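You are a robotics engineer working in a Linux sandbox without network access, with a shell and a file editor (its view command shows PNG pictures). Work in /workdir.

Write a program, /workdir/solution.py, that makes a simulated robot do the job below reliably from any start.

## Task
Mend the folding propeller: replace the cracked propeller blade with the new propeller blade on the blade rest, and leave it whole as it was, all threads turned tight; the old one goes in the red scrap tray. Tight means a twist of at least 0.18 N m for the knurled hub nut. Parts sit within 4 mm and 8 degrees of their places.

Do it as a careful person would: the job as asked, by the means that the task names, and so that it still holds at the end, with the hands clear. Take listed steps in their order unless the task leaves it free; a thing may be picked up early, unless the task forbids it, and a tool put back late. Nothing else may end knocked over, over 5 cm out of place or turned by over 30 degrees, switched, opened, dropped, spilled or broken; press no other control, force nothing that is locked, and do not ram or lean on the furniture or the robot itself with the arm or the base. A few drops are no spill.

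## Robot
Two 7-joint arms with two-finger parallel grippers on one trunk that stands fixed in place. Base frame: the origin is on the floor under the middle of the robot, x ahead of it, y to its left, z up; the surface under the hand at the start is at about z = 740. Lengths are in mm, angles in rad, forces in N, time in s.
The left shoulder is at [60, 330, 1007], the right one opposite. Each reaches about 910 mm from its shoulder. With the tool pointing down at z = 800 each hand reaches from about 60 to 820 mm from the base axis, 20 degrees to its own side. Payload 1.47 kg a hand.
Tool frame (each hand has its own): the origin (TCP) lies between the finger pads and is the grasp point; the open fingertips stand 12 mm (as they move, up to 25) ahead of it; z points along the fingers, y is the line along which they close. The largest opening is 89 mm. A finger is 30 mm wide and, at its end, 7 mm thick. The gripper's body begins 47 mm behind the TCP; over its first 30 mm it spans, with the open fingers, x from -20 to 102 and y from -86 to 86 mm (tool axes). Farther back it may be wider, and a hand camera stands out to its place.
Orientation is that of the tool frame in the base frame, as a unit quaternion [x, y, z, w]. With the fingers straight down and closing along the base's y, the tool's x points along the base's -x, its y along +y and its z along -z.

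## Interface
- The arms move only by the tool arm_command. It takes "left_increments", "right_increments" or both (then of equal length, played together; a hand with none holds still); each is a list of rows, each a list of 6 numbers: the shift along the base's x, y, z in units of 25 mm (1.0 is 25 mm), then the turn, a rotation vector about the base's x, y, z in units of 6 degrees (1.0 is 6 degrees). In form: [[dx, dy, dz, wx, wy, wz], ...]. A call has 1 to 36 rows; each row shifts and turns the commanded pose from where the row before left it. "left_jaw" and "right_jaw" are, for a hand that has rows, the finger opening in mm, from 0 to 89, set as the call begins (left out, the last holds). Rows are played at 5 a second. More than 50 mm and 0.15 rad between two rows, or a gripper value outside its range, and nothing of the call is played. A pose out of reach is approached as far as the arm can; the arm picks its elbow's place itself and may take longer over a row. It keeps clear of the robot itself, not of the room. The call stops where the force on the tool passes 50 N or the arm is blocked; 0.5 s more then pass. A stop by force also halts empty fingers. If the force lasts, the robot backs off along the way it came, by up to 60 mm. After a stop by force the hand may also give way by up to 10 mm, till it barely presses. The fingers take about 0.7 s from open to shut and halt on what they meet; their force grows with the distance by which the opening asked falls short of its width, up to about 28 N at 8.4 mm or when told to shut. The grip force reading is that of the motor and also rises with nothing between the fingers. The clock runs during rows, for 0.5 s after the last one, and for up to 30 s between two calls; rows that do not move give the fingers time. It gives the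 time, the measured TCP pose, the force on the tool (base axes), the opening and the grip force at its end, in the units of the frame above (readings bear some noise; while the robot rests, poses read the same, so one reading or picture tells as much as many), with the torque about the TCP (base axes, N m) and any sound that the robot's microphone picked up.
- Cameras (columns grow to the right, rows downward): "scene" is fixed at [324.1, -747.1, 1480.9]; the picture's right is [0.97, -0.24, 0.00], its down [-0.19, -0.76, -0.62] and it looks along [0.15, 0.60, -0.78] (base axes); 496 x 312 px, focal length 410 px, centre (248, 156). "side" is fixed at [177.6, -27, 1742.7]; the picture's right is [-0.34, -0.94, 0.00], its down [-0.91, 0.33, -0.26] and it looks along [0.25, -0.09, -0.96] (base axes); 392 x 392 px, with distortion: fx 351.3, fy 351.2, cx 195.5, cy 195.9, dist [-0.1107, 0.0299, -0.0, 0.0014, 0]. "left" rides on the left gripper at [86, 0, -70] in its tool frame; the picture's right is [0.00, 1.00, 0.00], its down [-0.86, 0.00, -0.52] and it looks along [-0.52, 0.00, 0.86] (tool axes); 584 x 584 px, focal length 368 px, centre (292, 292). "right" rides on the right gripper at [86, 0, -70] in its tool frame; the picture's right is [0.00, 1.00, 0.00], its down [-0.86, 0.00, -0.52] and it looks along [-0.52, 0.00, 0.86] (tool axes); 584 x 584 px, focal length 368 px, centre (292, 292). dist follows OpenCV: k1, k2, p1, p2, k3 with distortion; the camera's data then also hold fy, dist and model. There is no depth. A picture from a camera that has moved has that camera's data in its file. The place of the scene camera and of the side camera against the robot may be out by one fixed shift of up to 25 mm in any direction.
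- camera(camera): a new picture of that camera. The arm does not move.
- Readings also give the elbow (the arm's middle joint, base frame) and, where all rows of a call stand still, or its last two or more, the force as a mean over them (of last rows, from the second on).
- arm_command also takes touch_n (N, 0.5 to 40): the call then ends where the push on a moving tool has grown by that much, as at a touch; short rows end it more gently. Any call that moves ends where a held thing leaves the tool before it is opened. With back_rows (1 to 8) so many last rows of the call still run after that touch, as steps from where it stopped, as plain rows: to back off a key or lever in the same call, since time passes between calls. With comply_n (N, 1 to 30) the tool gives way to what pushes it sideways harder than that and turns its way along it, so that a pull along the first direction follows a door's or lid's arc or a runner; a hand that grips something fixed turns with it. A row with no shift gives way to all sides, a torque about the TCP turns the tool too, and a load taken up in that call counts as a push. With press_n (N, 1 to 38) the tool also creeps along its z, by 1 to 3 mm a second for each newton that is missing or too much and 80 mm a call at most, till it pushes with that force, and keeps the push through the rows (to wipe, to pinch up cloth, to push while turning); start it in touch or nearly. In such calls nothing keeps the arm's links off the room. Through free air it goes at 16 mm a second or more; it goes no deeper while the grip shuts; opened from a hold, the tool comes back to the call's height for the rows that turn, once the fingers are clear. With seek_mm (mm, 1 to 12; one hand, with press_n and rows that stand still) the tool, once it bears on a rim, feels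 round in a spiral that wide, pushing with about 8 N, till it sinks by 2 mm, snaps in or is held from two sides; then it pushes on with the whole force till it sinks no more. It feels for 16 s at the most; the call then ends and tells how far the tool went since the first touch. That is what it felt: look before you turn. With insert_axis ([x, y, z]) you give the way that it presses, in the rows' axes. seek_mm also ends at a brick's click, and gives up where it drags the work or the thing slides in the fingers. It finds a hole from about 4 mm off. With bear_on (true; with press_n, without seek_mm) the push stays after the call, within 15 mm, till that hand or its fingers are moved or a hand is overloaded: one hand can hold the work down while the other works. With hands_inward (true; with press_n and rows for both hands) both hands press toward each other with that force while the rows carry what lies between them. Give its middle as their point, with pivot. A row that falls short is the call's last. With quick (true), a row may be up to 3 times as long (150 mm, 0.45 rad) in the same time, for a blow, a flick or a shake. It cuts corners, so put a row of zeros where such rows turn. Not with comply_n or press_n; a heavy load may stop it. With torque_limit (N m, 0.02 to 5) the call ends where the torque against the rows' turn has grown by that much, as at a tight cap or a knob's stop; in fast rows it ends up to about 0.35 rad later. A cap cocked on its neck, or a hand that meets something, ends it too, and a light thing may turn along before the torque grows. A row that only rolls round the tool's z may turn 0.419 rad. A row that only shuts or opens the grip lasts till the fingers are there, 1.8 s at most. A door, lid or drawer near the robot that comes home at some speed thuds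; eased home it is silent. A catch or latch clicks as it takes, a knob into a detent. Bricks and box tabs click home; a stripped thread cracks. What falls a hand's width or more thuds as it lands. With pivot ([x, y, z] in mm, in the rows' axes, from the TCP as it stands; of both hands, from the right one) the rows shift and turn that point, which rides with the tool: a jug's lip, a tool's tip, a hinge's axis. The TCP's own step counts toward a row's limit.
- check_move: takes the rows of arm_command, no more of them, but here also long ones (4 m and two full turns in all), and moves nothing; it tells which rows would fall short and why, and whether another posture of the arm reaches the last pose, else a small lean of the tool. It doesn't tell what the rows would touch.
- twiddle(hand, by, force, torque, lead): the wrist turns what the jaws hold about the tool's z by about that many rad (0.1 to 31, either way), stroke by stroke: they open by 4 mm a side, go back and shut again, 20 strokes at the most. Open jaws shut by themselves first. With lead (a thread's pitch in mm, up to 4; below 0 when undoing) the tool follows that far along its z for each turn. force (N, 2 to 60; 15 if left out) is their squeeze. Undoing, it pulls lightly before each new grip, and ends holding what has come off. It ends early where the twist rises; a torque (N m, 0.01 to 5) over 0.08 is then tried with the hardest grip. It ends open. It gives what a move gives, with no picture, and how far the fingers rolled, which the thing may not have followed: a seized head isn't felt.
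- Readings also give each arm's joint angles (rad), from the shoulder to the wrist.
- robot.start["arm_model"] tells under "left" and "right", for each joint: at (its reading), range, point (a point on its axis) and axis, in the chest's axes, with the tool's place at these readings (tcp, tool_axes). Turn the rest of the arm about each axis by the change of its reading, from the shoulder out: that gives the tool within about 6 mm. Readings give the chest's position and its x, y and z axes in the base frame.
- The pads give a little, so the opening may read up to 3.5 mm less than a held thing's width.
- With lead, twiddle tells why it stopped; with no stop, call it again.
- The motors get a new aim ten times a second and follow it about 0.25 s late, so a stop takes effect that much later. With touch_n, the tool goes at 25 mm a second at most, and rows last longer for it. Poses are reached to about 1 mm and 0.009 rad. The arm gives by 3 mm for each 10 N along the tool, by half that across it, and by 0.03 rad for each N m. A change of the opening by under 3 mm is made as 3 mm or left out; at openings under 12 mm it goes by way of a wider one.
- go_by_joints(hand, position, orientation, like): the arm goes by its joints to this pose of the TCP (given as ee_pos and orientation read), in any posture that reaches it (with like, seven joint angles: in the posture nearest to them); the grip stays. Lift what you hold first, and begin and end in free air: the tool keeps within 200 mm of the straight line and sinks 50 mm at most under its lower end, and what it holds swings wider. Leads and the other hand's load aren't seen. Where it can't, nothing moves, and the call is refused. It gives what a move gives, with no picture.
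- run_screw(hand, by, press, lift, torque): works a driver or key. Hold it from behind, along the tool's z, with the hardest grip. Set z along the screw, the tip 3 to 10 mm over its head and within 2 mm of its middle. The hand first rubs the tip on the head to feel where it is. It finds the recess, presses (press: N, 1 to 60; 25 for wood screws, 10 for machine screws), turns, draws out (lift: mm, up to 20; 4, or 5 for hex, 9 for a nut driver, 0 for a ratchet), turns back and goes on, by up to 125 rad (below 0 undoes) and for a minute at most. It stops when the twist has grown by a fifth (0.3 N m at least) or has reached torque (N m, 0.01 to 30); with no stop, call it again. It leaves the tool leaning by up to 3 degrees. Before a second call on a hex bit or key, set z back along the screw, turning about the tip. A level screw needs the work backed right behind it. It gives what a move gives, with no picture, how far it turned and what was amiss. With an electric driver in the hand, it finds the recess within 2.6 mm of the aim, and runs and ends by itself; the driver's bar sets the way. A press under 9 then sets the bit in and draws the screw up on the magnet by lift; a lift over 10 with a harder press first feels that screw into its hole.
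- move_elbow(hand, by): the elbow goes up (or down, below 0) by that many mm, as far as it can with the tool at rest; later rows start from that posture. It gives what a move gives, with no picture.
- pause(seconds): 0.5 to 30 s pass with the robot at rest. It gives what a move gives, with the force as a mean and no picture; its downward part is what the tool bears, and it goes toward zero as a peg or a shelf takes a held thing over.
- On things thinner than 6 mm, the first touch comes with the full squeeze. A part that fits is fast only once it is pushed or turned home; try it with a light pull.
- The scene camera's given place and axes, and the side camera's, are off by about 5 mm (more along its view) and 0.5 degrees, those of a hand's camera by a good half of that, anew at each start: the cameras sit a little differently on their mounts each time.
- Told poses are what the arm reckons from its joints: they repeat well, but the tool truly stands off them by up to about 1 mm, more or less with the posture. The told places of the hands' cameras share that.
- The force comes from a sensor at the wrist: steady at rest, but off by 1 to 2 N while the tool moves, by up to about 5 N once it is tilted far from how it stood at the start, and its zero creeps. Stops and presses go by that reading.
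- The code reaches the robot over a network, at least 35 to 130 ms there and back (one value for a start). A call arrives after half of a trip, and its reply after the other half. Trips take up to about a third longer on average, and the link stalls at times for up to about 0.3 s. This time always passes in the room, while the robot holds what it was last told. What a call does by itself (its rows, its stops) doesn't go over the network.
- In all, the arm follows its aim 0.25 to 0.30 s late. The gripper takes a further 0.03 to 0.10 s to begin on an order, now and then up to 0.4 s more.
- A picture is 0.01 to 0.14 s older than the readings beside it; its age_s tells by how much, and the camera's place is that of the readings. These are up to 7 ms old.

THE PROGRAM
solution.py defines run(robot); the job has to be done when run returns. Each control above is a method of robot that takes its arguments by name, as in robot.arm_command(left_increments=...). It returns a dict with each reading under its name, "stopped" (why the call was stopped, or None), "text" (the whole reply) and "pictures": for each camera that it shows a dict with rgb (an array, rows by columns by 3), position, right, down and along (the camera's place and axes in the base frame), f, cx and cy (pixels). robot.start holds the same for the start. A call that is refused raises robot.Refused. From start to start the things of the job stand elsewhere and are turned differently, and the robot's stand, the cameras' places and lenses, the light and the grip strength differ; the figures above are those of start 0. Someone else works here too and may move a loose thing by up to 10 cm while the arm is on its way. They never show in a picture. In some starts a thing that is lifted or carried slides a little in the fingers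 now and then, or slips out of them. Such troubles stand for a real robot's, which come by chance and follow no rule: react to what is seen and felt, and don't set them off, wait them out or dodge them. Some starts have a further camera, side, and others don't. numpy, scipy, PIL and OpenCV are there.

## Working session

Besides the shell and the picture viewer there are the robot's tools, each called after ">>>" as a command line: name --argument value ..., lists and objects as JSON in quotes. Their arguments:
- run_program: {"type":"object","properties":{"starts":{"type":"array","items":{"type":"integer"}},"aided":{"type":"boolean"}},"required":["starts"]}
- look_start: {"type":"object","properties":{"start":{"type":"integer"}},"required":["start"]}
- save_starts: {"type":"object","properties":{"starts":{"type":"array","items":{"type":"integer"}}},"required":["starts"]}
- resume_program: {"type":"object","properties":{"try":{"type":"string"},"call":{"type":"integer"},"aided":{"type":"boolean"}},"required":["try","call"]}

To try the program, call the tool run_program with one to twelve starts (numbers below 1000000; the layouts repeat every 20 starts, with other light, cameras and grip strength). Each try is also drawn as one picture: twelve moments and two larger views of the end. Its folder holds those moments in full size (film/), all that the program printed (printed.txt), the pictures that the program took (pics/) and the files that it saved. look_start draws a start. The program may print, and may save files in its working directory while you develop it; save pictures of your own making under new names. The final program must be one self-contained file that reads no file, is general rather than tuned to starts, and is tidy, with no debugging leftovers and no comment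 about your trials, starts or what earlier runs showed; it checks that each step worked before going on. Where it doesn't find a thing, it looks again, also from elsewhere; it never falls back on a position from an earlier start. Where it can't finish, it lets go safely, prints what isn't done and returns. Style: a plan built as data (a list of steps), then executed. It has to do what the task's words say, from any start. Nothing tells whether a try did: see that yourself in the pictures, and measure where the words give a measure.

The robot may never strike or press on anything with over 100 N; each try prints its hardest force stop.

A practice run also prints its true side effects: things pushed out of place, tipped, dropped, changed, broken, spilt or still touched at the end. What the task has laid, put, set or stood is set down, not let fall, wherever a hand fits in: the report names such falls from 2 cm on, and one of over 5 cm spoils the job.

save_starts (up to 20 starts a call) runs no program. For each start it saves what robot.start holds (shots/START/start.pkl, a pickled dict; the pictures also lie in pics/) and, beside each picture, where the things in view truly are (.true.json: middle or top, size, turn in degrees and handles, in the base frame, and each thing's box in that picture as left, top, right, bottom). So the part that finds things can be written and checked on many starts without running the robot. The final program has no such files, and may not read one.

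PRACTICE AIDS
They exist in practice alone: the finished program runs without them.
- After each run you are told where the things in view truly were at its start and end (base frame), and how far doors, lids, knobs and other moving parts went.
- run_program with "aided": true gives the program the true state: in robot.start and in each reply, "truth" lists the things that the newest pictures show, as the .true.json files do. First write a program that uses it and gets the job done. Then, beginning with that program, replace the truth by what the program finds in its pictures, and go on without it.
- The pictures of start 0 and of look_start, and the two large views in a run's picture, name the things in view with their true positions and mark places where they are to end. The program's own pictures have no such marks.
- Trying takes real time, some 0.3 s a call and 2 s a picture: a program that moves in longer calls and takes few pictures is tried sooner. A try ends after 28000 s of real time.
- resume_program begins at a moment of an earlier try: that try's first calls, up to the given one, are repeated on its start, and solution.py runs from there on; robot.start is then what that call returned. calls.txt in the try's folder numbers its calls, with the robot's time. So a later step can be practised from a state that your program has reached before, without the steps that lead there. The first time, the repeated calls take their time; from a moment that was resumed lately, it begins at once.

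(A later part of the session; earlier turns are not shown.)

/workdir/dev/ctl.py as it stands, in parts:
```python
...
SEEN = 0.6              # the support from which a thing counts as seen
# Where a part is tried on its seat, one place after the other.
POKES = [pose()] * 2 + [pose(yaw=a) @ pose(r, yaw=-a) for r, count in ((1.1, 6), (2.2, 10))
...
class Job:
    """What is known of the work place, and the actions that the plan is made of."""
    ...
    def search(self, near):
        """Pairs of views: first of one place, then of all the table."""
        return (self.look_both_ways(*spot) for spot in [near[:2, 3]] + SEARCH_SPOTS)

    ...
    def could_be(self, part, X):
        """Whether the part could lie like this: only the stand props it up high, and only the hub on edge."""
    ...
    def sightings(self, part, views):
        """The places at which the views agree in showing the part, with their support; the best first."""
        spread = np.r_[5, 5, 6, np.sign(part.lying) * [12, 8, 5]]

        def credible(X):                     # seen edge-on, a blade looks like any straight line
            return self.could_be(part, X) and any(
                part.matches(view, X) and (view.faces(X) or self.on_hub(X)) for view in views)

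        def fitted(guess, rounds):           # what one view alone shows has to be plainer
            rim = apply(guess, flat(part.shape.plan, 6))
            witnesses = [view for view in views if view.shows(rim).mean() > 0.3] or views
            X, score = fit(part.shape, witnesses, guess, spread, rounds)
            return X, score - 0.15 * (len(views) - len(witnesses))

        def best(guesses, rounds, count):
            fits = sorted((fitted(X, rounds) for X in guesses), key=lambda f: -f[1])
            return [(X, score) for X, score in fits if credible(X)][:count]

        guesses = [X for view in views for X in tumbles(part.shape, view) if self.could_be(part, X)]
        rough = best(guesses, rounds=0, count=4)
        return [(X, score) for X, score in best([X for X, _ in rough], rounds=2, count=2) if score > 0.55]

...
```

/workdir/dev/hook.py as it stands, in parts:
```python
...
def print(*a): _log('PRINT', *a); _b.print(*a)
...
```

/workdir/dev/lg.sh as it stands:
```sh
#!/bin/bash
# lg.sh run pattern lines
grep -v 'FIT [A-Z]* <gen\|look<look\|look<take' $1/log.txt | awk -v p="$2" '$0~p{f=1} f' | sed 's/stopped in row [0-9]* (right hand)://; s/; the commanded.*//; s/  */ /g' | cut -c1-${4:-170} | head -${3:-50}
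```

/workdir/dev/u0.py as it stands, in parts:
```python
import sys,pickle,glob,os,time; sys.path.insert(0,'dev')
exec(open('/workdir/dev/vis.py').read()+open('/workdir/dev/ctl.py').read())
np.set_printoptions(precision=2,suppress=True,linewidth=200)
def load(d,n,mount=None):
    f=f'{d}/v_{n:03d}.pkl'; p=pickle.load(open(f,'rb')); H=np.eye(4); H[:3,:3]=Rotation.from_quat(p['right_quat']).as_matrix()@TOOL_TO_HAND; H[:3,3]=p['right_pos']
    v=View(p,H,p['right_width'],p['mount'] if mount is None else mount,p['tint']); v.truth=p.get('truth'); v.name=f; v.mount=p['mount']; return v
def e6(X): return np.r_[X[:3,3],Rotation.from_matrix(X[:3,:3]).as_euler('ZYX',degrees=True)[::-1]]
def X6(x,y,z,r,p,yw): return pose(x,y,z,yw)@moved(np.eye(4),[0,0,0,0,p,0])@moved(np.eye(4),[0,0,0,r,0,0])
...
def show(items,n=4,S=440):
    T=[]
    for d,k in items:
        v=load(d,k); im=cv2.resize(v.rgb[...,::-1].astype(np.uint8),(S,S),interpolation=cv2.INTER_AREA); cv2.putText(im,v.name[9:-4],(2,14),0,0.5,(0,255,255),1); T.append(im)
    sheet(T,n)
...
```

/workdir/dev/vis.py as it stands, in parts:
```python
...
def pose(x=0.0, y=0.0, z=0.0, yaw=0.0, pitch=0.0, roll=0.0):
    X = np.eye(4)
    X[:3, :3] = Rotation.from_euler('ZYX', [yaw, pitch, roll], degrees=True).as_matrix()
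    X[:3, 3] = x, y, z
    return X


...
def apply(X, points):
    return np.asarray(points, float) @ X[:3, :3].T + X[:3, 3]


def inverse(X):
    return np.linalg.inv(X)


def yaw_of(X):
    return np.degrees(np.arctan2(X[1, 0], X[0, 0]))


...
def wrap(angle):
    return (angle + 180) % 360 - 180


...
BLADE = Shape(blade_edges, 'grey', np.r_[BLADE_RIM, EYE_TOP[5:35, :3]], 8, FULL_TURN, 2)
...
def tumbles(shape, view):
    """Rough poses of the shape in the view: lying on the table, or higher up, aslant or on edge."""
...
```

>>> run_program --starts '[213,204,64,63,214,215,216,217]' --aided true

```text
start 213: the program ran to its end; ended at 455 s after 144 calls; force stops 0; side effects: none; picture: runs/039_start213/film.png
truly, at the start (base frame, mm): motor stand middle [425.0, -21.0, 795.0], turned -92.0 degrees; propeller blade middle [244.0, -334.0, 750.0], turned -121.0 degrees; propeller blade middle [428.0, 86.0, 804.0], turned 88.0 degrees; blade clamp middle [425.0, -21.0, 817.0], turned -92.0 degrees; spinner cap middle [425.0, -21.0, 842.0], turned -92.0 degrees; cracked propeller blade middle [422.0, -127.0, 804.0], turned -92.0 degrees; red scrap tray top [284.0, 134.0, 744.0], turned -87.0 degrees; red scrap tray middle [284.0, 134.0, 755.0], turned -87.0 degrees; leaflet middle [739.0, -193.0, 873.0], turned -85.0 degrees; chequered cloth middle [738.0, 169.0, 768.0], its own corners [[625.0, 227.0, 747.0], [640.0, 149.0, 743.0], [801.0, 46.0, 749.0], [891.0, 163.0, 756.0]], 20% lying open; top plate middle [532.0, 495.0, 764.0], turned -90.0 degrees; blade rest middle [268.0, -425.0, 751.0], turned -95.0 degrees
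truly, at the end (base frame, mm): motor stand middle [425.0, -21.0, 795.0], turned -92.0 degrees; propeller blade middle [244.0, -333.0, 750.0], turned -125.0 degrees; propeller blade middle [427.0, 86.0, 804.0], turned 89.0 degrees; blade clamp middle [425.0, -21.0, 817.0], turned -92.0 degrees; knurled hub nut middle [466.0, -50.0, 766.0], turned 162.0 degrees; spinner cap middle [306.0, -143.0, 763.0], turned -2.0 degrees; cracked propeller blade middle [425.0, -127.0, 804.0], turned -90.0 degrees; red scrap tray top [284.0, 134.0, 744.0], turned -87.0 degrees; leaflet middle [739.0, -193.0, 873.0], turned -85.0 degrees; red scrap tray middle [284.0, 134.0, 755.0], turned -87.0 degrees; chequered cloth middle [738.0, 169.0, 768.0], its own corners [[625.0, 227.0, 747.0], [640.0, 149.0, 743.0], [801.0, 46.0, 749.0], [891.0, 163.0, 756.0]], 20% lying open
DROP hub nut [439.8 -49.9 914. ]
While trying to undo the hub nut: the hub nut slipped out of the fingers.
While trying to undo the hub nut: the fingers met something over the hub nut.
While trying to undo the hub nut: the fingers met something over the hub nut.
While trying to undo the hub nut: the fingers met something over the hub nut.
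While trying to undo the hub nut: the fingers met something over the hub nut.
While trying to undo the hub nut: the fingers met something over the hub nut.
While trying to undo the hub nut: the fingers met something over the hub nut.
While trying to undo the hub nut: the fingers met something over the hub nut.
Not done: undo the hub nut; lift off the blade clamp; make room over the scrap tray; put the cracked blade in the scrap tray; put the new blade on its pin; set the new blade straight; set the other blade straight; put the blade clamp back; put the hub nut back; tighten the hub nut; snap the spinner cap back on.

start 204: the program ran to its end; ended at 1435 s after 484 calls; force stops 0; side effects: none; picture: runs/039_start204/film.png
truly, at the start (base frame, mm): motor stand middle [334.0, -205.0, 795.0], turned -100.0 degrees; propeller blade middle [291.0, -423.0, 753.0], turned -61.0 degrees; propeller blade middle [353.0, -100.0, 804.0], turned 80.0 degrees; blade clamp middle [334.0, -205.0, 817.0], turned -100.0 degrees; spinner cap middle [334.0, -205.0, 842.0], turned -100.0 degrees; cracked propeller blade middle [315.0, -310.0, 804.0], turned -100.0 degrees; red scrap tray top [286.0, 44.0, 744.0], turned -97.0 degrees; blade rest middle [293.0, -428.0, 751.0], turned -61.0 degrees; red scrap tray middle [286.0, 44.0, 755.0], turned -97.0 degrees; leaflet middle [700.0, -228.0, 873.0], turned -110.0 degrees
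truly, at the end (base frame, mm): motor stand middle [334.0, -206.0, 795.0], turned -100.0 degrees; propeller blade middle [316.0, -310.0, 804.0], turned -99.0 degrees; propeller blade middle [352.0, -101.0, 804.0], turned 80.0 degrees; blade clamp middle [334.0, -206.0, 817.0], turned -100.0 degrees; spinner cap middle [334.0, -206.0, 842.0], turned 64.0 degrees; cracked propeller blade middle [286.0, 42.0, 748.0], turned -97.0 degrees; red scrap tray top [286.0, 44.0, 744.0], turned -97.0 degrees; blade rest middle [333.0, -453.0, 751.0], turned -51.0 degrees; red scrap tray middle [286.0, 44.0, 755.0], turned -97.0 degrees; leaflet middle [700.0, -228.0, 873.0], turned -110.0 degrees
DROP spinner cap [ 484.  -107.5  910. ]
While trying to pull off the spinner cap: the spinner cap slipped out of the fingers.
While trying to pull off the spinner cap: the spinner cap slipped out of the fingers.
DROP cracked blade [ 327.5 -232.1  902.6]
While trying to put the cracked blade in the scrap tray: the cracked blade slipped out of the fingers.
While trying to put the new blade on its pin: the new blade slipped out of the fingers.
DROP new blade [ 251.3 -354.1  857.5]
While trying to put the new blade on its pin: the new blade slipped out of the fingers.
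DROP blade clamp [ 391.8 -169.6  913.5]
While trying to put the blade clamp back: the blade clamp slipped out of the fingers.
While trying to put the blade clamp back: the fingers did not close on the blade clamp.
DROP hub nut [ 530.8 -180.9  870.1]
While trying to put the hub nut back: the hub nut slipped out of the fingers.
The propeller is mended, and the cracked blade is in the scrap tray.

start 64: the program ran to its end; ended at 1007 s after 330 calls; force stops 0; side effects: none; picture: runs/039_start64/film.png
truly, at the start (base frame, mm): motor stand middle [334.0, -205.0, 795.0], turned -100.0 degrees; propeller blade middle [291.0, -423.0, 753.0], turned -61.0 degrees; propeller blade middle [353.0, -101.0, 804.0], turned 80.0 degrees; blade clamp middle [334.0, -205.0, 817.0], turned -100.0 degrees; spinner cap middle [334.0, -205.0, 842.0], turned -100.0 degrees; cracked propeller blade middle [315.0, -310.0, 804.0], turned -100.0 degrees; red scrap tray top [286.0, 43.0, 744.0], turned -97.0 degrees; blade rest middle [293.0, -428.0, 751.0], turned -61.0 degrees; red scrap tray middle [286.0, 43.0, 755.0], turned -97.0 degrees; leaflet middle [700.0, -228.0, 873.0], turned -110.0 degrees
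truly, at the end (base frame, mm): motor stand middle [334.0, -205.0, 795.0], turned -100.0 degrees; propeller blade middle [315.0, -310.0, 804.0], turned -100.0 degrees; propeller blade middle [353.0, -101.0, 804.0], turned 80.0 degrees; blade clamp middle [334.0, -206.0, 817.0], turned -100.0 degrees; spinner cap middle [334.0, -205.0, 842.0], turned -21.0 degrees; cracked propeller blade middle [282.0, 42.0, 748.0], turned -100.0 degrees; red scrap tray top [286.0, 43.0, 744.0], turned -97.0 degrees; blade rest middle [294.0, -428.0, 751.0], turned -62.0 degrees; red scrap tray middle [286.0, 43.0, 755.0], turned -97.0 degrees; leaflet middle [700.0, -228.0, 873.0], turned -110.0 degrees
DROP blade clamp [ 334.8 -205.6  914.5]
While trying to lift off the blade clamp: the blade clamp slipped out of the fingers.
DROP cracked blade [ 330.2 -232.7  862.6]
While trying to put the cracked blade in the scrap tray: the cracked blade slipped out of the fingers.
While trying to put the cracked blade in the scrap tray: the cracked blade slipped out of the fingers.
DROP spinner cap [ 485.3 -121.5  874.4]
While trying to snap the spinner cap back on: the spinner cap slipped out of the fingers.
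The propeller is mended, and the cracked blade is in the scrap tray.

start 63: the program ran to its end; ended at 1138 s after 343 calls; force stops 0; side effects: none; picture: runs/039_start63/film.png
truly, at the start (base frame, mm): motor stand middle [414.0, -231.0, 795.0], turned -87.0 degrees; propeller blade middle [406.0, -477.0, 753.0], turned -116.0 degrees; propeller blade middle [409.0, -124.0, 804.0], turned 93.0 degrees; blade clamp middle [414.0, -231.0, 817.0], turned -87.0 degrees; spinner cap middle [414.0, -231.0, 842.0], turned -87.0 degrees; cracked propeller blade middle [419.0, -337.0, 804.0], turned -87.0 degrees; red scrap tray top [362.0, 43.0, 744.0], turned -87.0 degrees; red scrap tray middle [362.0, 43.0, 755.0], turned -87.0 degrees; blade rest middle [403.0, -482.0, 751.0], turned -116.0 degrees
truly, at the end (base frame, mm): motor stand middle [414.0, -231.0, 795.0], turned -87.0 degrees; propeller blade middle [406.0, -477.0, 753.0], turned -116.0 degrees; propeller blade middle [409.0, -125.0, 800.0], turned 93.0 degrees; blade clamp middle [521.0, 13.0, 747.0], turned -28.0 degrees; knurled hub nut middle [659.0, -162.0, 747.0], turned 4.0 degrees; spinner cap middle [593.0, -204.0, 763.0], turned -87.0 degrees; cracked propeller blade middle [415.0, -331.0, 778.0], turned -100.0 degrees; red scrap tray top [362.0, 43.0, 744.0], turned -87.0 degrees; leaflet middle [787.0, -345.0, 873.0], turned -96.0 degrees; red scrap tray middle [362.0, 43.0, 755.0], turned -87.0 degrees
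DROP hub nut [ 430.1 -199.   915. ]
While trying to undo the hub nut: the hub nut slipped out of the fingers.
DROP blade clamp [ 434.7 -204.   914.3]
While trying to lift off the blade clamp: the blade clamp slipped out of the fingers.
DROP cracked blade [ 416.3 -257.6  901.8]
While trying to put the cracked blade in the scrap tray: the cracked blade slipped out of the fingers.
While trying to put the cracked blade in the scrap tray: the cracked blade is nowhere to be seen.
While trying to put the cracked blade in the scrap tray: the cracked blade is nowhere to be seen.
While trying to put the cracked blade in the scrap tray: the cracked blade is nowhere to be seen.
While trying to put the cracked blade in the scrap tray: the cracked blade is nowhere to be seen.
While trying to put the cracked blade in the scrap tray: the cracked blade is nowhere to be seen.
While trying to put the cracked blade in the scrap tray: the cracked blade is nowhere to be seen.
While trying to put the cracked blade in the scrap tray: the cracked blade is nowhere to be seen.
Not done: put the cracked blade in the scrap tray; put the new blade on its pin; set the new blade straight; set the other blade straight; put the blade clamp back; put the hub nut back; tighten the hub nut; snap the spinner cap back on.

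start 214: the program ran to its end; ended at 1239 s after 399 calls; force stops 0; side effects: none; picture: runs/039_start214/film.png
truly, at the start (base frame, mm): motor stand middle [464.0, -1.0, 795.0], turned -72.0 degrees; propeller blade middle [455.0, -322.0, 753.0], turned -70.0 degrees; propeller blade middle [431.0, 100.0, 804.0], turned 108.0 degrees; blade clamp middle [464.0, -1.0, 817.0], turned -72.0 degrees; spinner cap middle [464.0, -1.0, 842.0], turned -72.0 degrees; cracked propeller blade middle [498.0, -102.0, 804.0], turned -72.0 degrees; red scrap tray top [440.0, 228.0, 744.0], turned -90.0 degrees; red scrap tray middle [440.0, 228.0, 755.0], turned -90.0 degrees; blade rest middle [456.0, -327.0, 751.0], turned -70.0 degrees
truly, at the end (base frame, mm): motor stand middle [464.0, -1.0, 795.0], turned -72.0 degrees; propeller blade middle [633.0, -292.0, 744.0], turned 112.0 degrees; propeller blade middle [431.0, 100.0, 804.0], turned 108.0 degrees; blade clamp middle [464.0, -1.0, 817.0], turned -71.0 degrees; knurled hub nut middle [775.0, -344.0, 752.0], turned 133.0 degrees; spinner cap middle [604.0, 49.0, 763.0], turned -131.0 degrees; cracked propeller blade middle [498.0, -102.0, 804.0], turned -72.0 degrees; red scrap tray top [440.0, 228.0, 744.0], turned -90.0 degrees; leaflet middle [874.0, -126.0, 873.0], turned -96.0 degrees; orange t-shirt middle [854.0, -559.0, 786.0], its own corners (two of the hem, then the upper outer ends) [[952.0, -602.0, 742.0], [920.0, -583.0, 741.0], [950.0, -519.0, 770.0], [950.0, -533.0, 744.0]], the middle of its top edge [795.0, -537.0, 819.0], 12% lying open; blade rest middle [458.0, -330.0, 751.0], turned -71.0 degrees
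DROP hub nut [526.3 -71.2 914.2]
While trying to undo the hub nut: the hub nut slipped out of the fingers.
While trying to undo the hub nut: the hand fell short.
While trying to undo the hub nut: the hand fell short.
While trying to undo the hub nut: the hand fell short.
While trying to undo the hub nut: the hand fell short.
While trying to undo the hub nut: the hand fell short.
While trying to undo the hub nut: the hub nut does not stay where it is put.
While trying to undo the hub nut: the hand fell short.
Not done: undo the hub nut; lift off the blade clamp; make room over the scrap tray; put the cracked blade in the scrap tray; put the new blade on its pin; set the new blade straight; set the other blade straight; put the blade clamp back; put the hub nut back; tighten the hub nut; snap the spinner cap back on.

start 215: the program ran to its end; ended at 1036 s after 252 calls; force stops 0; side effects: fp spinner is still touched; picture: runs/039_start215/film.png
truly, at the start (base frame, mm): motor stand middle [507.0, -107.0, 795.0], turned -83.0 degrees; propeller blade middle [277.0, -327.0, 753.0], turned -74.0 degrees; propeller blade middle [494.0, -1.0, 804.0], turned 96.0 degrees; blade clamp middle [506.0, -107.0, 817.0], turned -83.0 degrees; spinner cap middle [507.0, -107.0, 842.0], turned -83.0 degrees; cracked propeller blade middle [519.0, -213.0, 804.0], turned -84.0 degrees; red scrap tray top [284.0, 202.0, 744.0], turned -74.0 degrees; blade rest middle [278.0, -333.0, 751.0], turned -75.0 degrees; red scrap tray middle [284.0, 202.0, 755.0], turned -74.0 degrees; leaflet middle [734.0, -148.0, 873.0], turned -77.0 degrees
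truly, at the end (base frame, mm): motor stand middle [507.0, -107.0, 795.0], turned -83.0 degrees; propeller blade middle [277.0, -327.0, 753.0], turned -74.0 degrees; propeller blade middle [494.0, -1.0, 804.0], turned 96.0 degrees; blade clamp middle [506.0, -107.0, 817.0], turned -83.0 degrees; knurled hub nut middle [507.0, -107.0, 831.0], turned -83.0 degrees; spinner cap middle [55.0, -166.0, 763.0], turned 85.0 degrees; cracked propeller blade middle [519.0, -213.0, 804.0], turned -84.0 degrees; red scrap tray top [284.0, 202.0, 744.0], turned -74.0 degrees; leaflet middle [734.0, -148.0, 873.0], turned -77.0 degrees
DROP spinner cap [ 481.3 -106.7  915.1]
While trying to pull off the spinner cap: the spinner cap slipped out of the fingers.
While trying to pull off the spinner cap: the spinner cap is nowhere to be seen.
While trying to pull off the spinner cap: the hand fell short.
While trying to pull off the spinner cap: the spinner cap is nowhere to be seen.
While trying to pull off the spinner cap: the spinner cap is nowhere to be seen.
While trying to pull off the spinner cap: the spinner cap is nowhere to be seen.
While trying to pull off the spinner cap: the spinner cap is nowhere to be seen.
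While trying to pull off the spinner cap: the spinner cap is nowhere to be seen.
Not done: pull off the spinner cap; undo the hub nut; lift off the blade clamp; make room over the scrap tray; put the cracked blade in the scrap tray; put the new blade on its pin; set the new blade straight; set the other blade straight; put the blade clamp back; put the hub nut back; tighten the hub nut; snap the spinner cap back on.

start 216: the program ran to its end; ended at 1037 s after 310 calls; force stops 0; side effects: none; picture: runs/039_start216/film.png
truly, at the start (base frame, mm): motor stand middle [301.0, -32.0, 795.0], turned -86.0 degrees; propeller blade middle [306.0, -333.0, 753.0], turned -55.0 degrees; propeller blade middle [293.0, 74.0, 804.0], turned 94.0 degrees; blade clamp middle [301.0, -32.0, 817.0], turned -86.0 degrees; spinner cap middle [301.0, -32.0, 842.0], turned -86.0 degrees; cracked propeller blade middle [309.0, -138.0, 804.0], turned -86.0 degrees; red scrap tray top [272.0, 200.0, 744.0], turned -87.0 degrees; leaflet middle [691.0, -152.0, 873.0], turned -95.0 degrees; blade rest middle [308.0, -338.0, 751.0], turned -56.0 degrees; red scrap tray middle [272.0, 200.0, 755.0], turned -87.0 degrees
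truly, at the end (base frame, mm): motor stand middle [301.0, -32.0, 795.0], turned -86.0 degrees; propeller blade middle [306.0, -333.0, 753.0], turned -55.0 degrees; propeller blade middle [293.0, 74.0, 800.0], turned 94.0 degrees; blade clamp middle [459.0, 95.0, 747.0], turned -86.0 degrees; knurled hub nut middle [506.0, -95.0, 747.0], turned 4.0 degrees; spinner cap middle [472.0, 11.0, 763.0], turned -86.0 degrees; cracked propeller blade middle [297.0, -136.0, 777.0], turned -84.0 degrees; red scrap tray top [272.0, 200.0, 744.0], turned -87.0 degrees; leaflet middle [691.0, -152.0, 873.0], turned -95.0 degrees; blade rest middle [308.0, -338.0, 751.0], turned -56.0 degrees
DROP cracked blade [302.9 -57.3 916.2]
While trying to put the cracked blade in the scrap tray: the cracked blade slipped out of the fingers.
While trying to put the cracked blade in the scrap tray: the cracked blade is nowhere to be seen.
While trying to put the cracked blade in the scrap tray: the cracked blade is nowhere to be seen.
While trying to put the cracked blade in the scrap tray: the cracked blade is nowhere to be seen.
While trying to put the cracked blade in the scrap tray: the cracked blade is nowhere to be seen.
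While trying to put the cracked blade in the scrap tray: the cracked blade is nowhere to be seen.
While trying to put the cracked blade in the scrap tray: the cracked blade is nowhere to be seen.
While trying to put the cracked blade in the scrap tray: the cracked blade is nowhere to be seen.
Not done: put the cracked blade in the scrap tray; put the new blade on its pin; set the new blade straight; set the other blade straight; put the blade clamp back; put the hub nut back; tighten the hub nut; snap the spinner cap back on.

start 217: the program ran to its end; ended at 926 s after 283 calls; force stops 0; side effects: none; picture: runs/039_start217/film.png
truly, at the start (base frame, mm): motor stand middle [495.0, 53.0, 795.0], turned -90.0 degrees; propeller blade middle [297.0, -372.0, 753.0], turned -63.0 degrees; propeller blade middle [495.0, 160.0, 804.0], turned 90.0 degrees; blade clamp middle [495.0, 53.0, 817.0], turned -90.0 degrees; spinner cap middle [495.0, 53.0, 842.0], turned -90.0 degrees; cracked propeller blade middle [495.0, -53.0, 804.0], turned -90.0 degrees; red scrap tray top [265.0, 173.0, 744.0], turned -86.0 degrees; red scrap tray middle [265.0, 173.0, 755.0], turned -86.0 degrees; chequered cloth middle [738.0, 269.0, 768.0], its own corners [[625.0, 327.0, 747.0], [640.0, 249.0, 743.0], [801.0, 146.0, 749.0], [891.0, 263.0, 756.0]], 20% lying open; leaflet middle [741.0, -102.0, 873.0], turned -79.0 degrees; blade rest middle [299.0, -377.0, 751.0], turned -63.0 degrees; thumb nut middle [659.0, 575.0, 756.0], turned 90.0 degrees
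truly, at the end (base frame, mm): motor stand middle [495.0, 53.0, 795.0], turned -90.0 degrees; propeller blade middle [496.0, -53.0, 804.0], turned -89.0 degrees; propeller blade middle [495.0, 159.0, 804.0], turned 90.0 degrees; blade clamp middle [496.0, 53.0, 817.0], turned -90.0 degrees; spinner cap middle [495.0, 53.0, 842.0], turned 169.0 degrees; cracked propeller blade middle [266.0, 162.0, 748.0], turned -86.0 degrees; red scrap tray top [265.0, 173.0, 744.0], turned -86.0 degrees; leaflet middle [741.0, -102.0, 873.0], turned -79.0 degrees; red scrap tray middle [265.0, 173.0, 755.0], turned -86.0 degrees; chequered cloth middle [738.0, 269.0, 768.0], its own corners [[625.0, 327.0, 747.0], [640.0, 249.0, 743.0], [801.0, 146.0, 749.0], [891.0, 263.0, 756.0]], 20% lying open
DROP spinner cap [447.4   3.6 914.3]
While trying to pull off the spinner cap: the spinner cap slipped out of the fingers.
DROP hub nut [403.5 -84.8 914.5]
While trying to undo the hub nut: the hub nut slipped out of the fingers.
DROP blade clamp [496.2  53.1 913.9]
While trying to lift off the blade clamp: the blade clamp slipped out of the fingers.
The propeller is mended, and the cracked blade is in the scrap tray.
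```

```bash
cd /workdir; for r in 63 216; do dev/lg.sh runs/039_start$r 'DROP cracked' 700 150 | grep -E 'PIC|FIT|PRINT|DROP' | awk '/FIT BLADE fitted/{split($5,a,"="); if(a[2]<0.5) next} {print}' | head -28; done
```

```text
DROP cracked blade [ 416.3 -257.6 901.8 -0.2 0. -87. ]
PRINT While trying to put the cracked blade in the scrap tray: the cracked blade slipped out of the fingers.
 PIC 29
 PIC 30
 FIT BLADE fitted pic29 s=0.79 col=1.00 X=[ 441.3 -398. 760.2 -1.6 4.7 -115. ] d=[ 7.5 7.2 -15.8 -1.3 -5.7 -2.8]
 FIT BLADE fitted pic29 s=0.58 col=0.84 X=[ 439.2 -385.8 785.7 24.5 9.3 -113.1] d=[ -7.4 1.4 6.6 -20.4 -1.4 0. ]
 PIC 31
 PIC 32
 FIT BLADE fitted pic31 s=0.70 col=0.94 X=[ 442.5 -406.4 759.9 1.9 5.5 -116.8] d=[ 3.7 1.1 -18.6 2.1 -6.3 -0.8]
 FIT BLADE fitted pic31 s=0.52 col=0.92 X=[ 437.4 -403.9 773.7 -27. 9.1 -115.8] d=[ 0.9 4.6 -5.2 18. -2.2 -1.5]
 FIT BLADE fitted pic31 s=0.66 col=0.94 X=[ 442.6 -406. 760.6 2.1 7.6 -116.5] d=[ 3.2 -16.3 -11.7 -42.7 -4.1 1.1]
 FIT BLADE fitted pic32 s=0.82 col=1.00 X=[ 99.4 -497.9 749. 45.4 -8.3 3.2] d=[-2.9 -0.1 4.7 0.7 -3.6 8.2]
 FIT BLADE fitted pic32 s=0.60 col=1.00 X=[ 110.2 -486.7 756.5 51.2 1. -5.8] d=[ 2.3 -1.6 -0.4 6.4 -4.3 0.7]
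 FIT BLADE fitted pic32 s=0.82 col=1.00 X=[ 105.9 -496.7 750.8 44.4 -14.8 8.3] d=[-2.9 1.4 5. -0.1 -3.1 6.8]
 FIT BLADE fitted pic32 s=0.63 col=1.00 X=[ 134.8 -498.2 748.9 50.2 -2.5 -0.6] d=[-3.5 -0.4 4.8 5.2 -2.2 1.5]
 FIT BLADE fitted pic32 s=0.59 col=1.00 X=[ 68.8 -497.6 744.2 49.9 -6.1 0.5] d=[ 2.5 -3.3 1.1 4.9 -3.7 4.9]
 PIC 33
 PIC 34
 FIT BLADE fitted pic33 s=0.73 col=1.00 X=[ 440.6 -384.6 768.4 -4. 5.6 -113.7] d=[ 2. 5.3 -7.4 -3.7 -4.1 -2.8]
 FIT BLADE fitted pic33 s=0.74 col=1.00 X=[ 440.7 -383.8 768.9 -6.1 4.8 -114. ] d=[ 1.1 12.8 0.4 39.3 -3.3 -4.9]
 FIT BLADE fitted pic33 s=0.51 col=0.83 X=[ 441.7 -385.1 776.3 26.2 8.2 -113.5] d=[ 0.7 0.6 -2.5 -18.4 -2.7 -1.1]
 FIT BLADE fitted pic33 s=0.58 col=0.66 X=[407.4 14.9 753.7 -93.6 -12.4 -82.2] d=[ 8.2 2.3 -8.2 -43.5 -18.8 -6.4]
 FIT BLADE fitted pic33 s=0.57 col=0.34 X=[405.7 19.9 739.4 -97.5 -25.1 -82.4] d=[ 5.3 2.4 -10.2 -44.8 -19. -11.9]
 PIC 35
 PIC 36
 PIC 37
 PIC 38
 FIT BLADE fitted pic37 s=0.70 col=0.93 X=[ 441.5 -406. 758.4 -4.2 5.4 -116.2] d=[ 1.7 0.9 -21.2 -4.1 -6.7 -0.9]
DROP cracked blade [302.9 -57.3 916.2 0.1 -0.3 -85.5]
PRINT While trying to put the cracked blade in the scrap tray: the cracked blade slipped out of the fingers.
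 PIC 24
 PIC 25
 FIT BLADE fitted pic24 s=0.78 col=0.95 X=[ 265.3 -242.5 771.2 -1.1 6.8 -59.6] d=[ 0.7 -9.3 -5.2 -1.6 -3.4 3.7]
 FIT BLADE fitted pic24 s=0.51 col=1.00 X=[298.7 -10.4 782.1 -9.1 -0.3 94.6] d=[ 6.7 -2.9 3.7 -9.2 -12.8 0.1]
 FIT BLADE fitted pic24 s=0.57 col=0.96 X=[ 277.7 -291.2 742.8 46.1 12.3 -57. ] d=[ -2.9 -4.1 -0.1 1.6 5. -12.2]
 FIT BLADE fitted pic24 s=0.51 col=0.96 X=[ 283.4 -282. 755.4 45.6 14.1 -59.1] d=[ -2. -2.9 -0.2 1.3 4.3 -10.1]
 FIT BLADE fitted pic24 s=0.70 col=1.00 X=[ 290.4 -264.2 775.8 49.1 21.6 -67.9] d=[ -4.2 -3.7 -0.6 6.3 2.3 -13.8]
 PIC 26
 PIC 27
 FIT BLADE fitted pic26 s=0.67 col=0.89 X=[ 263. -265.5 756.6 -4.2 4.7 -56.9] d=[ -0.1 -4.1 -25.3 -4.4 -8.6 0.8]
 FIT BLADE fitted pic26 s=0.53 col=0.89 X=[ 261.3 -268.8 772. -52.4 9.3 -57.3] d=[ -1.7 6. -10.3 -7.5 -3.2 -2.5]
 FIT BLADE fitted pic26 s=0.60 col=1.00 X=[ 200.8 -303.8 747.6 -54.2 -17.4 79.9] d=[ -7.5 -5.1 6.3 -54.5 -6.5 -5.5]
 FIT BLADE fitted pic26 s=0.55 col=1.00 X=[ 210.4 -262.5 762.9 55.5 -2.4 -90.1] d=[-4.4 3.6 3. 10.5 -3.8 5.4]
 FIT BLADE fitted pic26 s=0.54 col=1.00 X=[ 203.9 -257.6 752.9 54.6 -13.8 -82.3] d=[-6.2 7.3 3.8 9.7 -3.2 4.4]
 FIT BLADE fitted pic26 s=0.53 col=1.00 X=[ 227.3 -268.7 787.3 53.8 8.9 -98.1] d=[-6.1 4. 1.7 9.2 -4. 1.5]
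 FIT BLADE fitted pic26 s=0.59 col=0.57 X=[ 271.9 -262.6 775.1 -0.7 11.4 -60.1] d=[ 0.8 -4.9 -4.4 -0.9 -0.7 1.1]
 PIC 28
 PIC 29
 FIT BLADE fitted pic28 s=0.75 col=0.91 X=[ 272.2 -250.4 771.2 -1.4 7.9 -60.8] d=[ 0.1 -9.6 -6.6 -2. -3. 3.5]
 FIT BLADE fitted pic28 s=0.50 col=0.98 X=[ 341.2 -363.2 757.6 -41.4 1.3 125.5] d=[ -2.7 -12.6 4.1 3.6 -0.1 2. ]
 FIT BLADE fitted pic28 s=0.61 col=1.00 X=[ 198. -156.5 743.5 54.9 5.8 -95.9] d=[-6.8 -5.8 2.6 10.3 -2.4 -9.5]
 FIT BLADE fitted pic28 s=0.60 col=1.00 X=[ 207.5 -154. 757.7 54.4 9.6 -98.6] d=[-6.8 -3.4 2.8 10.3 -2.4 -9.5]
 FIT BLADE fitted pic28 s=0.64 col=1.00 X=[ 198.2 -141.2 743.8 55.7 -5. -88.6] d=[-13.9 -0.7 3.2 9.8 -2.4 -7.8]
 FIT BLADE fitted pic28 s=0.58 col=1.00 X=[ 220.8 -156.3 777.5 53. 15.7 -103.1] d=[-0.8 -5. 2.3 9.8 -2.6 -8.8]
 PIC 30
 PIC 31
```

```bash
cd /workdir; cat > /tmp/t8.py <<'E'
exec(open('/workdir/dev/u0.py').read().split("if __name__")[0])
show([('runs/039_start63',29),('runs/039_start63',30),('runs/039_start216',24),('runs/039_start216',25)],2,700)
for d,n in (('runs/039_start63',29),('runs/039_start216',24)):
    print([t for t in load(d,n).truth if 'cracked' in str(t)])
E
python /tmp/t8.py | cut -c1-600
```

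```text
[{'name': 'cracked propeller blade', 'centre': [415.0, -331.0, 778.0], 'size': [181.0, 31.0, 12.0], 'yaw': -100.0, 'tilt': 106, 'foot_top_z': [727.0, 829.0]}]
[{'name': 'cracked propeller blade', 'centre': [297.0, -136.0, 777.0], 'size': [181.0, 31.0, 12.0], 'yaw': -84.0, 'tilt': 90, 'foot_top_z': [728.0, 827.0]}]
```

View /tmp/m.png

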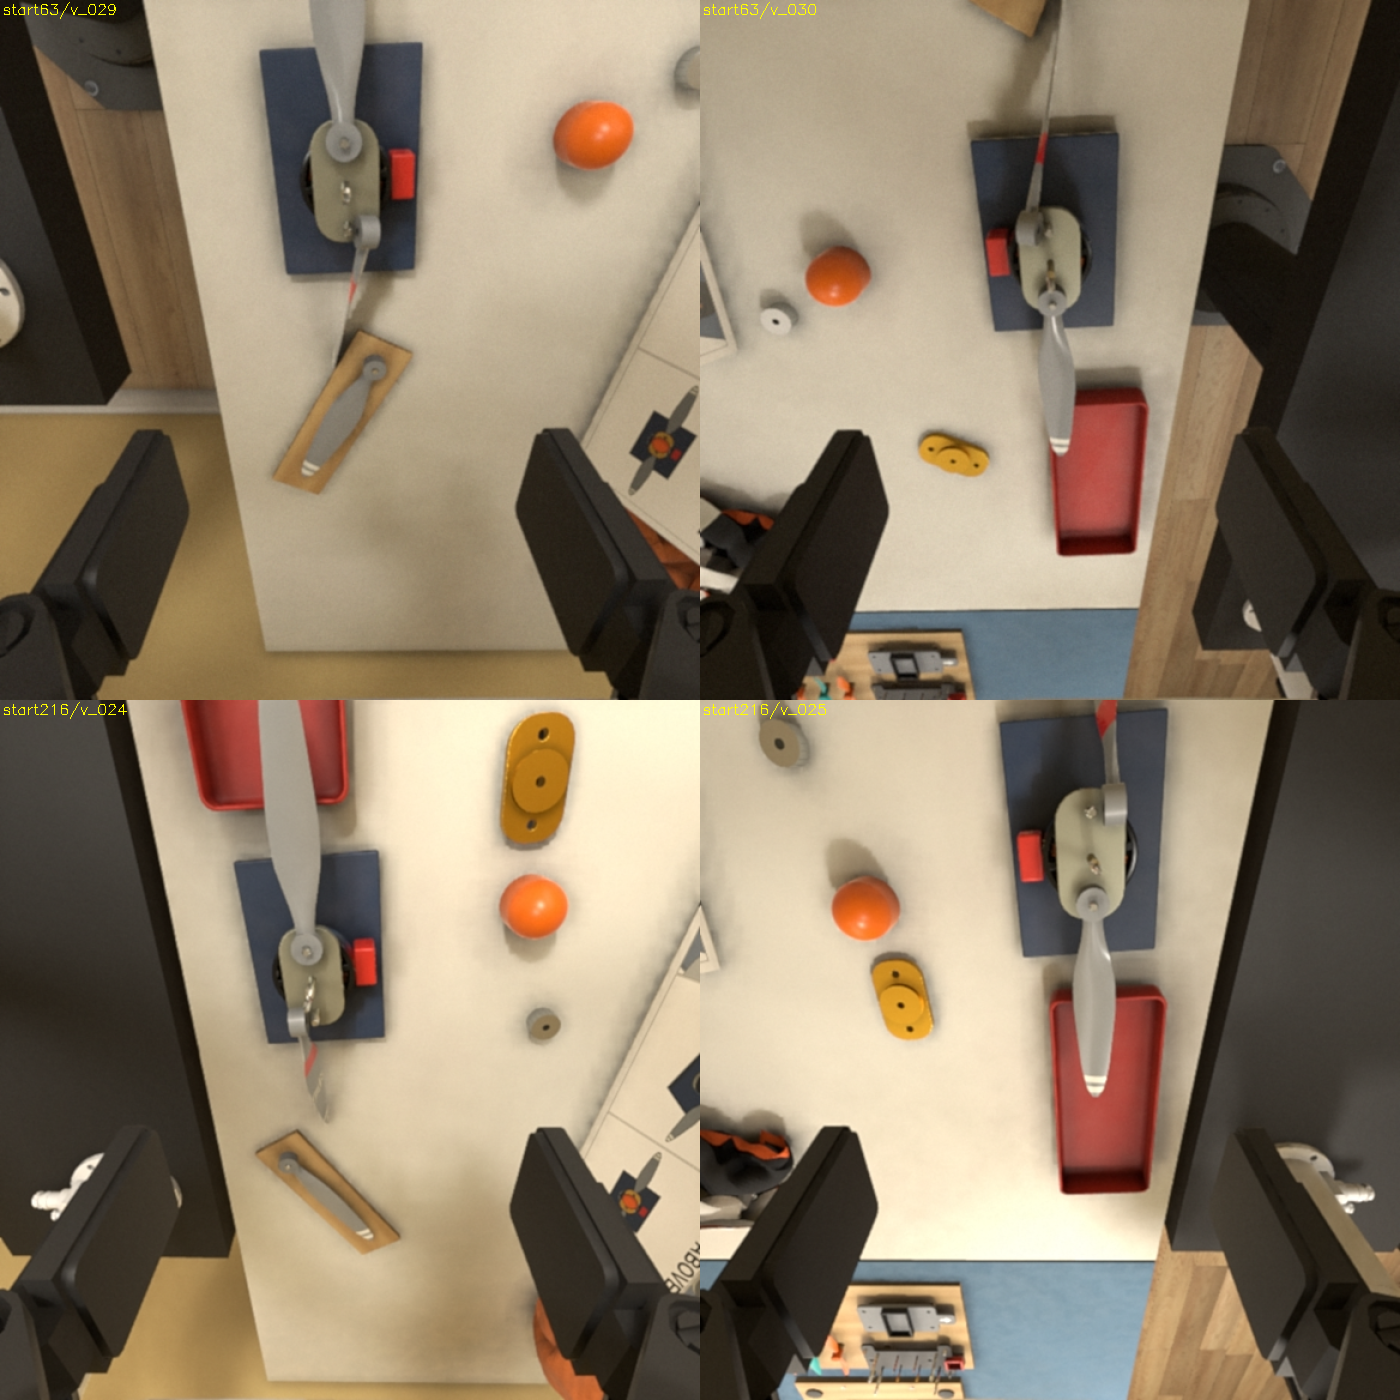

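```bash
cd /workdir; cat dev/u2.py; cat > /tmp/t9.py <<'E'
exec(open('/workdir/dev/u0.py').read().split("if __name__")[0])
import re
for f in sorted(glob.glob('runs/0*/log.txt')):
    d=os.path.dirname(f); txt=open(f).read()
    m=re.search(r'stand \[(.*?)\]',txt)
    if not m: continue
    S=X6(*map(float,m[1].split()))
    for mm in re.finditer(r'PRINT.*(cracked|new) blade slipped',txt):
        k=re.search(r'PIC (\d+)',txt[mm.end():])
        if not k: continue
        try: p=pickle.load(open(f'{d}/v_{int(k[1]):03d}.pkl','rb'))
        except Exception: continue
        for t in p.get('truth') or []:
            if 'blade' in t['name'] and 'propeller' in t['name'] and ('cracked' in t['name'])==(mm[1]=='cracked') and t['centre'][2]<797 and t['centre'][2]>758:
                c=apply(inverse(S),t['centre']); yw=wrap(t['yaw']-yaw_of(S)); e=c[:2]-73*np.array([np.cos(np.radians(yw)),np.sin(np.radians(yw))])
                print(d[5:],k[1],mm[1],'c',c.round(),'yaw',round(yw),'tilt',t.get('tilt'),'eye',e.round())
E
python /tmp/t9.py | cut -c1-200
```

```text
import sys; sys.path.insert(0,'dev'); exec(open('dev/u1.py').read().split("def tumbles")[0])
class R:
    start={'right_ee_pos':[400,0,1000],'right_orientation':[0,1,0,0]}
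def work(c):
    d,name,a,b,t,S=c; shape,mid=SH[name]; V=[load(d,a),load(d,b)]; t0=time.process_time()
    job=Job(R); job.stand=S; job.other.place=S@job.other.seat; part=[p for p in job.parts if p.name==name][0]
    F=job.sightings(part,V)
    if not F: return f"{d[-3:]} {name:14s} none tilt {t['tilt']}"
    X=F[0][0]; e=apply(X,mid)-t['centre']
    return f"{d[-3:]} {name:14s} s={np.mean([support(shape,X,v) for v in V]):.2f} err={e.round(0)} tilt {tilt_of(X):.0f}/{t['tilt']} true={(apply(inverse(S),t['centre'])).round(0)} cpu {time.process_time()-t0:.0f}"
if __name__=='__main__':
    from multiprocessing import Pool
    cv2.setNumThreads(1)
    C=sorted([c for c in cases() if len(sys.argv)<2 or sys.argv[1] in c[1]],key=lambda c:c[1])
    with Pool(os.cpu_count()) as p:
        for r in p.imap(work,C): print(r)Traceback (most recent call last):
  File "/tmp/t9.py", line 7, in <module>
    S=X6(*map(float,m[1].split()))
ValueError: could not convert string to float: '456.0,'
```

```bash
cd /workdir; sed -i "s/m=re.search(r'stand \\\\\[(.\*?)\\\\\]',txt)/m=re.search(r'== done.*stand \\\\[(.*?)\\\\]',txt)/" /tmp/t9.py; sed -i "s/S=X6(\*map(float,m\[1\].split()))/S=X6(*map(float,m[1].replace(',',' ').split()))/" /tmp/t9.py; python /tmp/t9.py | cut -c1-200; sed -n 1,25p dev/u1.py | cut -c1-220; nproc
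```

```text
024_start110 23 cracked c [100.   2.  43.] yaw 2 tilt 30 eye [27.  0.]
024_start116 23 cracked c [101.  -0.  43.] yaw 1 tilt 27 eye [28. -1.]
024_start119 27 cracked c [101.   3.  43.] yaw 4 tilt 34 eye [28. -3.]
037_start200 24 cracked c [-208.  -15.   25.] yaw 10 tilt 10 eye [-280.  -28.]
037_start203 25 cracked c [101.  -0.  46.] yaw 0 tilt 26 eye [28.  0.]
037_start205 23 cracked c [101.  -2.  43.] yaw -2 tilt 28 eye [28.  1.]
037_start206 25 cracked c [101.   2.  43.] yaw 2 tilt 30 eye [28. -1.]
038_start209 24 cracked c [103.   3.  43.] yaw 4 tilt 39 eye [30. -2.]
038_start210 23 cracked c [102.  -1.  43.] yaw 0 tilt 29 eye [29. -1.]
038_start212 24 cracked c [104.  -0.  55.] yaw 0 tilt 17 eye [31. -1.]
038_start212 47 new c [100.  -1.  43.] yaw 0 tilt 27 eye [27. -1.]
039_start216 24 cracked c [105. -12.  37.] yaw 2 tilt 90 eye [ 32. -14.]
039_start63 29 cracked c [100.  -4.  38.] yaw -13 tilt 106 eye [29. 12.]
import sys,ast; sys.path.insert(0,'dev'); exec(open('dev/u0.py').read().split("if __name__")[0])
SH={'spinner cap':(CAP,[0,0,23.5]),'hub nut':(NUT,[0,0,7.5]),'blade clamp':(CLAMP,[0,0,7]),'cracked blade':(BLADE,[79.5,0,6]),'new blade':(BLADE,[79.5,0,6])}
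def cases():
    for d in sorted(glob.glob('runs/019_*')):
        L=open(d+'/log.txt').read().split('\n')
        st=[l for l in L if 'mount' in l][0]; S=[float(x) for x in st.split('stand [')[1].strip(' ]').split()]; S=pose(S[0],S[1],740,S[5])
        for l in L:
            if l.startswith('DROP'):
                head,T=l.split(' [',1); T=ast.literal_eval('['+T); name=' '.join(head.split()[1:3]); a,b=map(int,head.split()[-2:])
                T=[t for t in T if t['centre'][2]>700 and not (name=='new blade' and apply(inverse(S),t['centre'])[0]<-50 and t['centre'][2]>795)]
                if T and np.linalg.norm(np.array(T[0]['centre'][:2])-S[:2,3])<250: yield d,name,a,b,T[0],S
def tumbles(shape, X, view):
    """Poses that look much like the level pose X in this view, but lie higher up, aslant or on edge."""
    eye = view.camera[:3, 3]
    def slid(point, by):
        return point + (eye - point) * by / (eye[2] - point[2])
    if shape is not BLADE:
        return [pose(*slid(X[:3, 3], by), yaw_of(X)) for by in (0, 12, 25, 40, 58, 78, 95)]
    poses = []
    root, tip = apply(X, [[0, 0, 6], [170, 0, 6]])
    for root_by, tip_by in ((0, 0), (12, 0), (0, 25), (35, 0), (65, 0)):
        a, b = slid(root, root_by), slid(tip, tip_by)
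        dx, dy, dz = b - a
        Y = moved(pose(*(a + b) / 2, np.degrees(np.arctan2(dy, dx))), [0, 0, 0, 0, np.degrees(np.arctan2(-dz, np.hypot(dx, dy))), 0])
        poses += [moved(Y, [0, 0, 0, roll, 0, 0]) @ pose(-85, 0, -6) for roll in (0, -45, 45, 90)]
2
```

```bash
cd /workdir; python - <<'E'
p='dev/ctl.py'; s=open(p).read()
s=s.replace("""        guesses = [X for view in views for X in tumbles(part.shape, view) if self.could_be(part, X)]
""","""        guesses = [X for view in views for X in tumbles(part.shape, view) if self.could_be(part, X)]
        guesses += [self.stand @ X for X in ON_EDGE if part.shape is BLADE]
""")
s=s.replace("""# Where a part is tried on its seat""","""# A blade may fall on edge, eye on the hub and tip on the table, where it shows only as a thin line.
ON_EDGE = [pose(29, y, 69, yaw, 23, 90) @ pose(z=-6) for y in (-18, -11, 11, 18) for yaw in range(-30, 31, 6)]
# Where a part is tried on its seat""")
open(p,'w').write(s)
E
cat > /tmp/t10.py <<'E'
exec(open('/workdir/dev/u0.py').read().split("if __name__")[0])
import re
class R:
    start={'right_ee_pos':[400,0,1000],'right_orientation':[0,1,0,0]}
for d,k in (('runs/039_start63',29),('runs/039_start216',24)):
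    txt=open(d+'/log.txt').read(); S=X6(*map(float,re.search(r'== done.*stand \[(.*?)\]',txt)[1].split()))
    job=Job(R); job.stand=S; job.other.place=S@job.other.seat
    t=[t for t in load(d,k).truth if 'cracked' in t['name']][0]
    for n in range(k,k+14,2):
        V=[load(d,n),load(d,n+1)]; t0=time.process_time()
        F=job.sightings(job.old,V)
        print(d,n,[(round(s,2),(apply(X,[79.5,0,6])-t['centre']).round(),e6(inverse(S)@X).round()) for X,s in F],round(time.process_time()-t0))
E
python /tmp/t10.py | cut -c1-260
```

```text
runs/039_start63 29 [(np.float64(0.63), array([ 4., -3., -1.]), array([ 38.,  19.,  78.,  88.,  31., -12.])), (np.float64(0.63), array([ 4., -2., -0.]), array([ 36.,  20.,  76.,  88.,  29., -12.]))] 7
runs/039_start63 31 [(np.float64(0.62), array([ 2., -3., -1.]), array([ 34.,  20.,  70.,  83.,  26., -13.])), (np.float64(0.61), array([ 2., -3., -1.]), array([ 33.,  20.,  69.,  81.,  24., -13.]))] 7
runs/039_start63 33 [] 7
runs/039_start63 35 [] 5
runs/039_start63 37 [(np.float64(0.56), array([ 1., -0., 15.]), array([ 24.,  18.,  63.,  79.,   8., -11.])), (np.float64(0.56), array([ 1., -6., 18.]), array([ 30.,  18.,  68.,  78.,   9., -11.]))] 6
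runs/039_start63 39 [(np.float64(0.65), array([ 7.,  1., 12.]), array([ 29.,  25.,  81.,  71.,  24., -13.])), (np.float64(0.64), array([ 3., -1.,  6.]), array([ 29.,  18.,  69.,  72.,  20., -10.]))] 7
runs/039_start63 41 [(np.float64(0.65), array([-1.,  0., -0.]), array([ 30.,  18.,  68.,  73.,  24., -14.])), (np.float64(0.65), array([-1.,  0., -0.]), array([ 30.,  18.,  68.,  73.,  24., -14.]))] 8
runs/039_start216 24 [(np.float64(0.65), array([-0.,  2.,  3.]), array([30., -7., 73., 84., 25.,  1.])), (np.float64(0.65), array([-1.,  1.,  2.]), array([31., -8., 71., 80., 25.,  1.]))] 7
runs/039_start216 26 [] 6
runs/039_start216 28 [(np.float64(0.76), array([ 1.,  1., -0.]), array([30., -7., 68., 90., 23.,  1.])), (np.float64(0.76), array([ 1.,  1., -0.]), array([30., -7., 68., 90., 23.,  1.]))] 7
runs/039_start216 30 [(np.float64(0.56), array([2., 6., 4.]), array([26., -5., 73., 89., 23.,  1.])), (np.float64(0.56), array([2., 4., 2.]), array([27., -6., 71., 89., 23.,  1.]))] 6
runs/039_start216 32 [] 5
runs/039_start216 34 [] 5
runs/039_start216 36 [] 5
```

```bash
cd /workdir; ls dev; cat dev/res*.py 2>/dev/null | head -40; for r in 63 216; do grep -n -A8 'DROP cracked' runs/039_start$r/log.txt | cut -c1-120; done; grep -n "FIT TRAY" runs/039_start63/log.txt | tail -2
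```

```text
a1.py
base.py
c1.py
c2.py
c3.py
c4.py
c5.py
c6.py
c7.py
chk.sh
crop.py
ctl.py
ctl_015.py
ctl_028.py
drophook.py
droptest.py
e1.py
e10.py
e2.py
e3.py
e4.py
e5.py
e6.py
e7.py
e8.py
e9.py
ev.py
ev2.py
hook.py
lg.sh
mk.sh
mont.py
solution_020.py
solution_028.py
t0.py
t1.py
t2.py
t3.py
t4.py
t5.py
t6.py
t7.py
tumblehook.py
u0.py
u1.py
u10.py
u2.py
u3.py
u4.py
u5.py
u6.py
u7.py
u8.py
u9.py
v0.py
vis.py
vis_015.py
vis_028.py
603:DROP cracked blade [ 416.3 -257.6  901.8   -0.2    0.   -87. ]
604-125 move<rise<take<bring                         t=447 [ 416.3 -257.7  915.5   -0.2    0.   -87. ] F=[0.2, -0.2, 0.3
605-127 set_opening<call<move<rise                   t=450 [ 416.3 -257.7  915.5   -0.2    0.   -87. ] F=[0.4, -0.1, 0.0
606-127 move<rise<take<bring                         t=450 [ 416.3 -257.7  915.5   -0.2    0.   -87. ] F=[0.4, -0.1, 0.0
607-PRINT While trying to put the cracked blade in the scrap tray: the cracked blade slipped out of the fingers.
608-128 move<rise<travel<look_from                   t=452 [ 415.9 -257.7 1039.6   -0.2    0.   -87. ] F=[0.5, 0.0, 0.2]
609-129 move<travel<look_from<glance_from            t=454 [ 416.  -257.9 1039.3   -0.2    0.   -89.8] F=[0.4, -0.1, 0.0
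610-130 look<look_from<glance_from<look_both_ways    t=454 [ 416.  -257.9 1039.3   -0.2    0.   -89.8] F=[0.4, -0.1, 0.0
611-    PIC 29
338:DROP cracked blade [302.9 -57.3 916.2   0.1  -0.3 -85.5]
339-102 move<travel<look_from<scrap                  t=378 [294.7  11.7 915.9   0.1  -0.2 -86.6] F=[-0.1, -0.1, -0.2] w=
340-104 set_opening<call<move<travel                 t=381 [294.7  11.5 915.8   0.1  -0.2 -86.7] F=[0.1, -0.1, -0.2] w=3
341-104 move<travel<look_from<scrap                  t=381 [294.7  11.5 915.8   0.1  -0.2 -86.7] F=[0.1, -0.1, -0.2] w=3
342-PRINT While trying to put the cracked blade in the scrap tray: the cracked blade slipped out of the fingers.
343-105 move<travel<look_from<glance_from            t=382 [ 330.4   10.  1040.6   -0.2    0.1  -90.2] F=[-0.4, -0.2, -0
344-106 look<look_from<glance_from<look_both_ways    t=382 [ 330.4   10.  1040.6   -0.2    0.1  -90.2] F=[-0.4, -0.2, -0
345-    PIC 24
346-107 move<travel<look_from<glance_from            t=388 [ 330.    10.7 1039.9    0.1    0.1   90. ] F=[-0.1, -0.1, 0.
61:    FIT TRAY spot pic11 s=0.38 col=0.89 X=[360.8  88.3 740.    0.    0.   92.6] d=[-2.7 -2.2  0.   0.   0.  -2.4]
62:    FIT TRAY spot pic11 s=0.36 col=0.70 X=[358.7 135.7 740.    0.    0.   92.6] d=[-3.4 -4.   0.   0.   0.  -2.4]
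```

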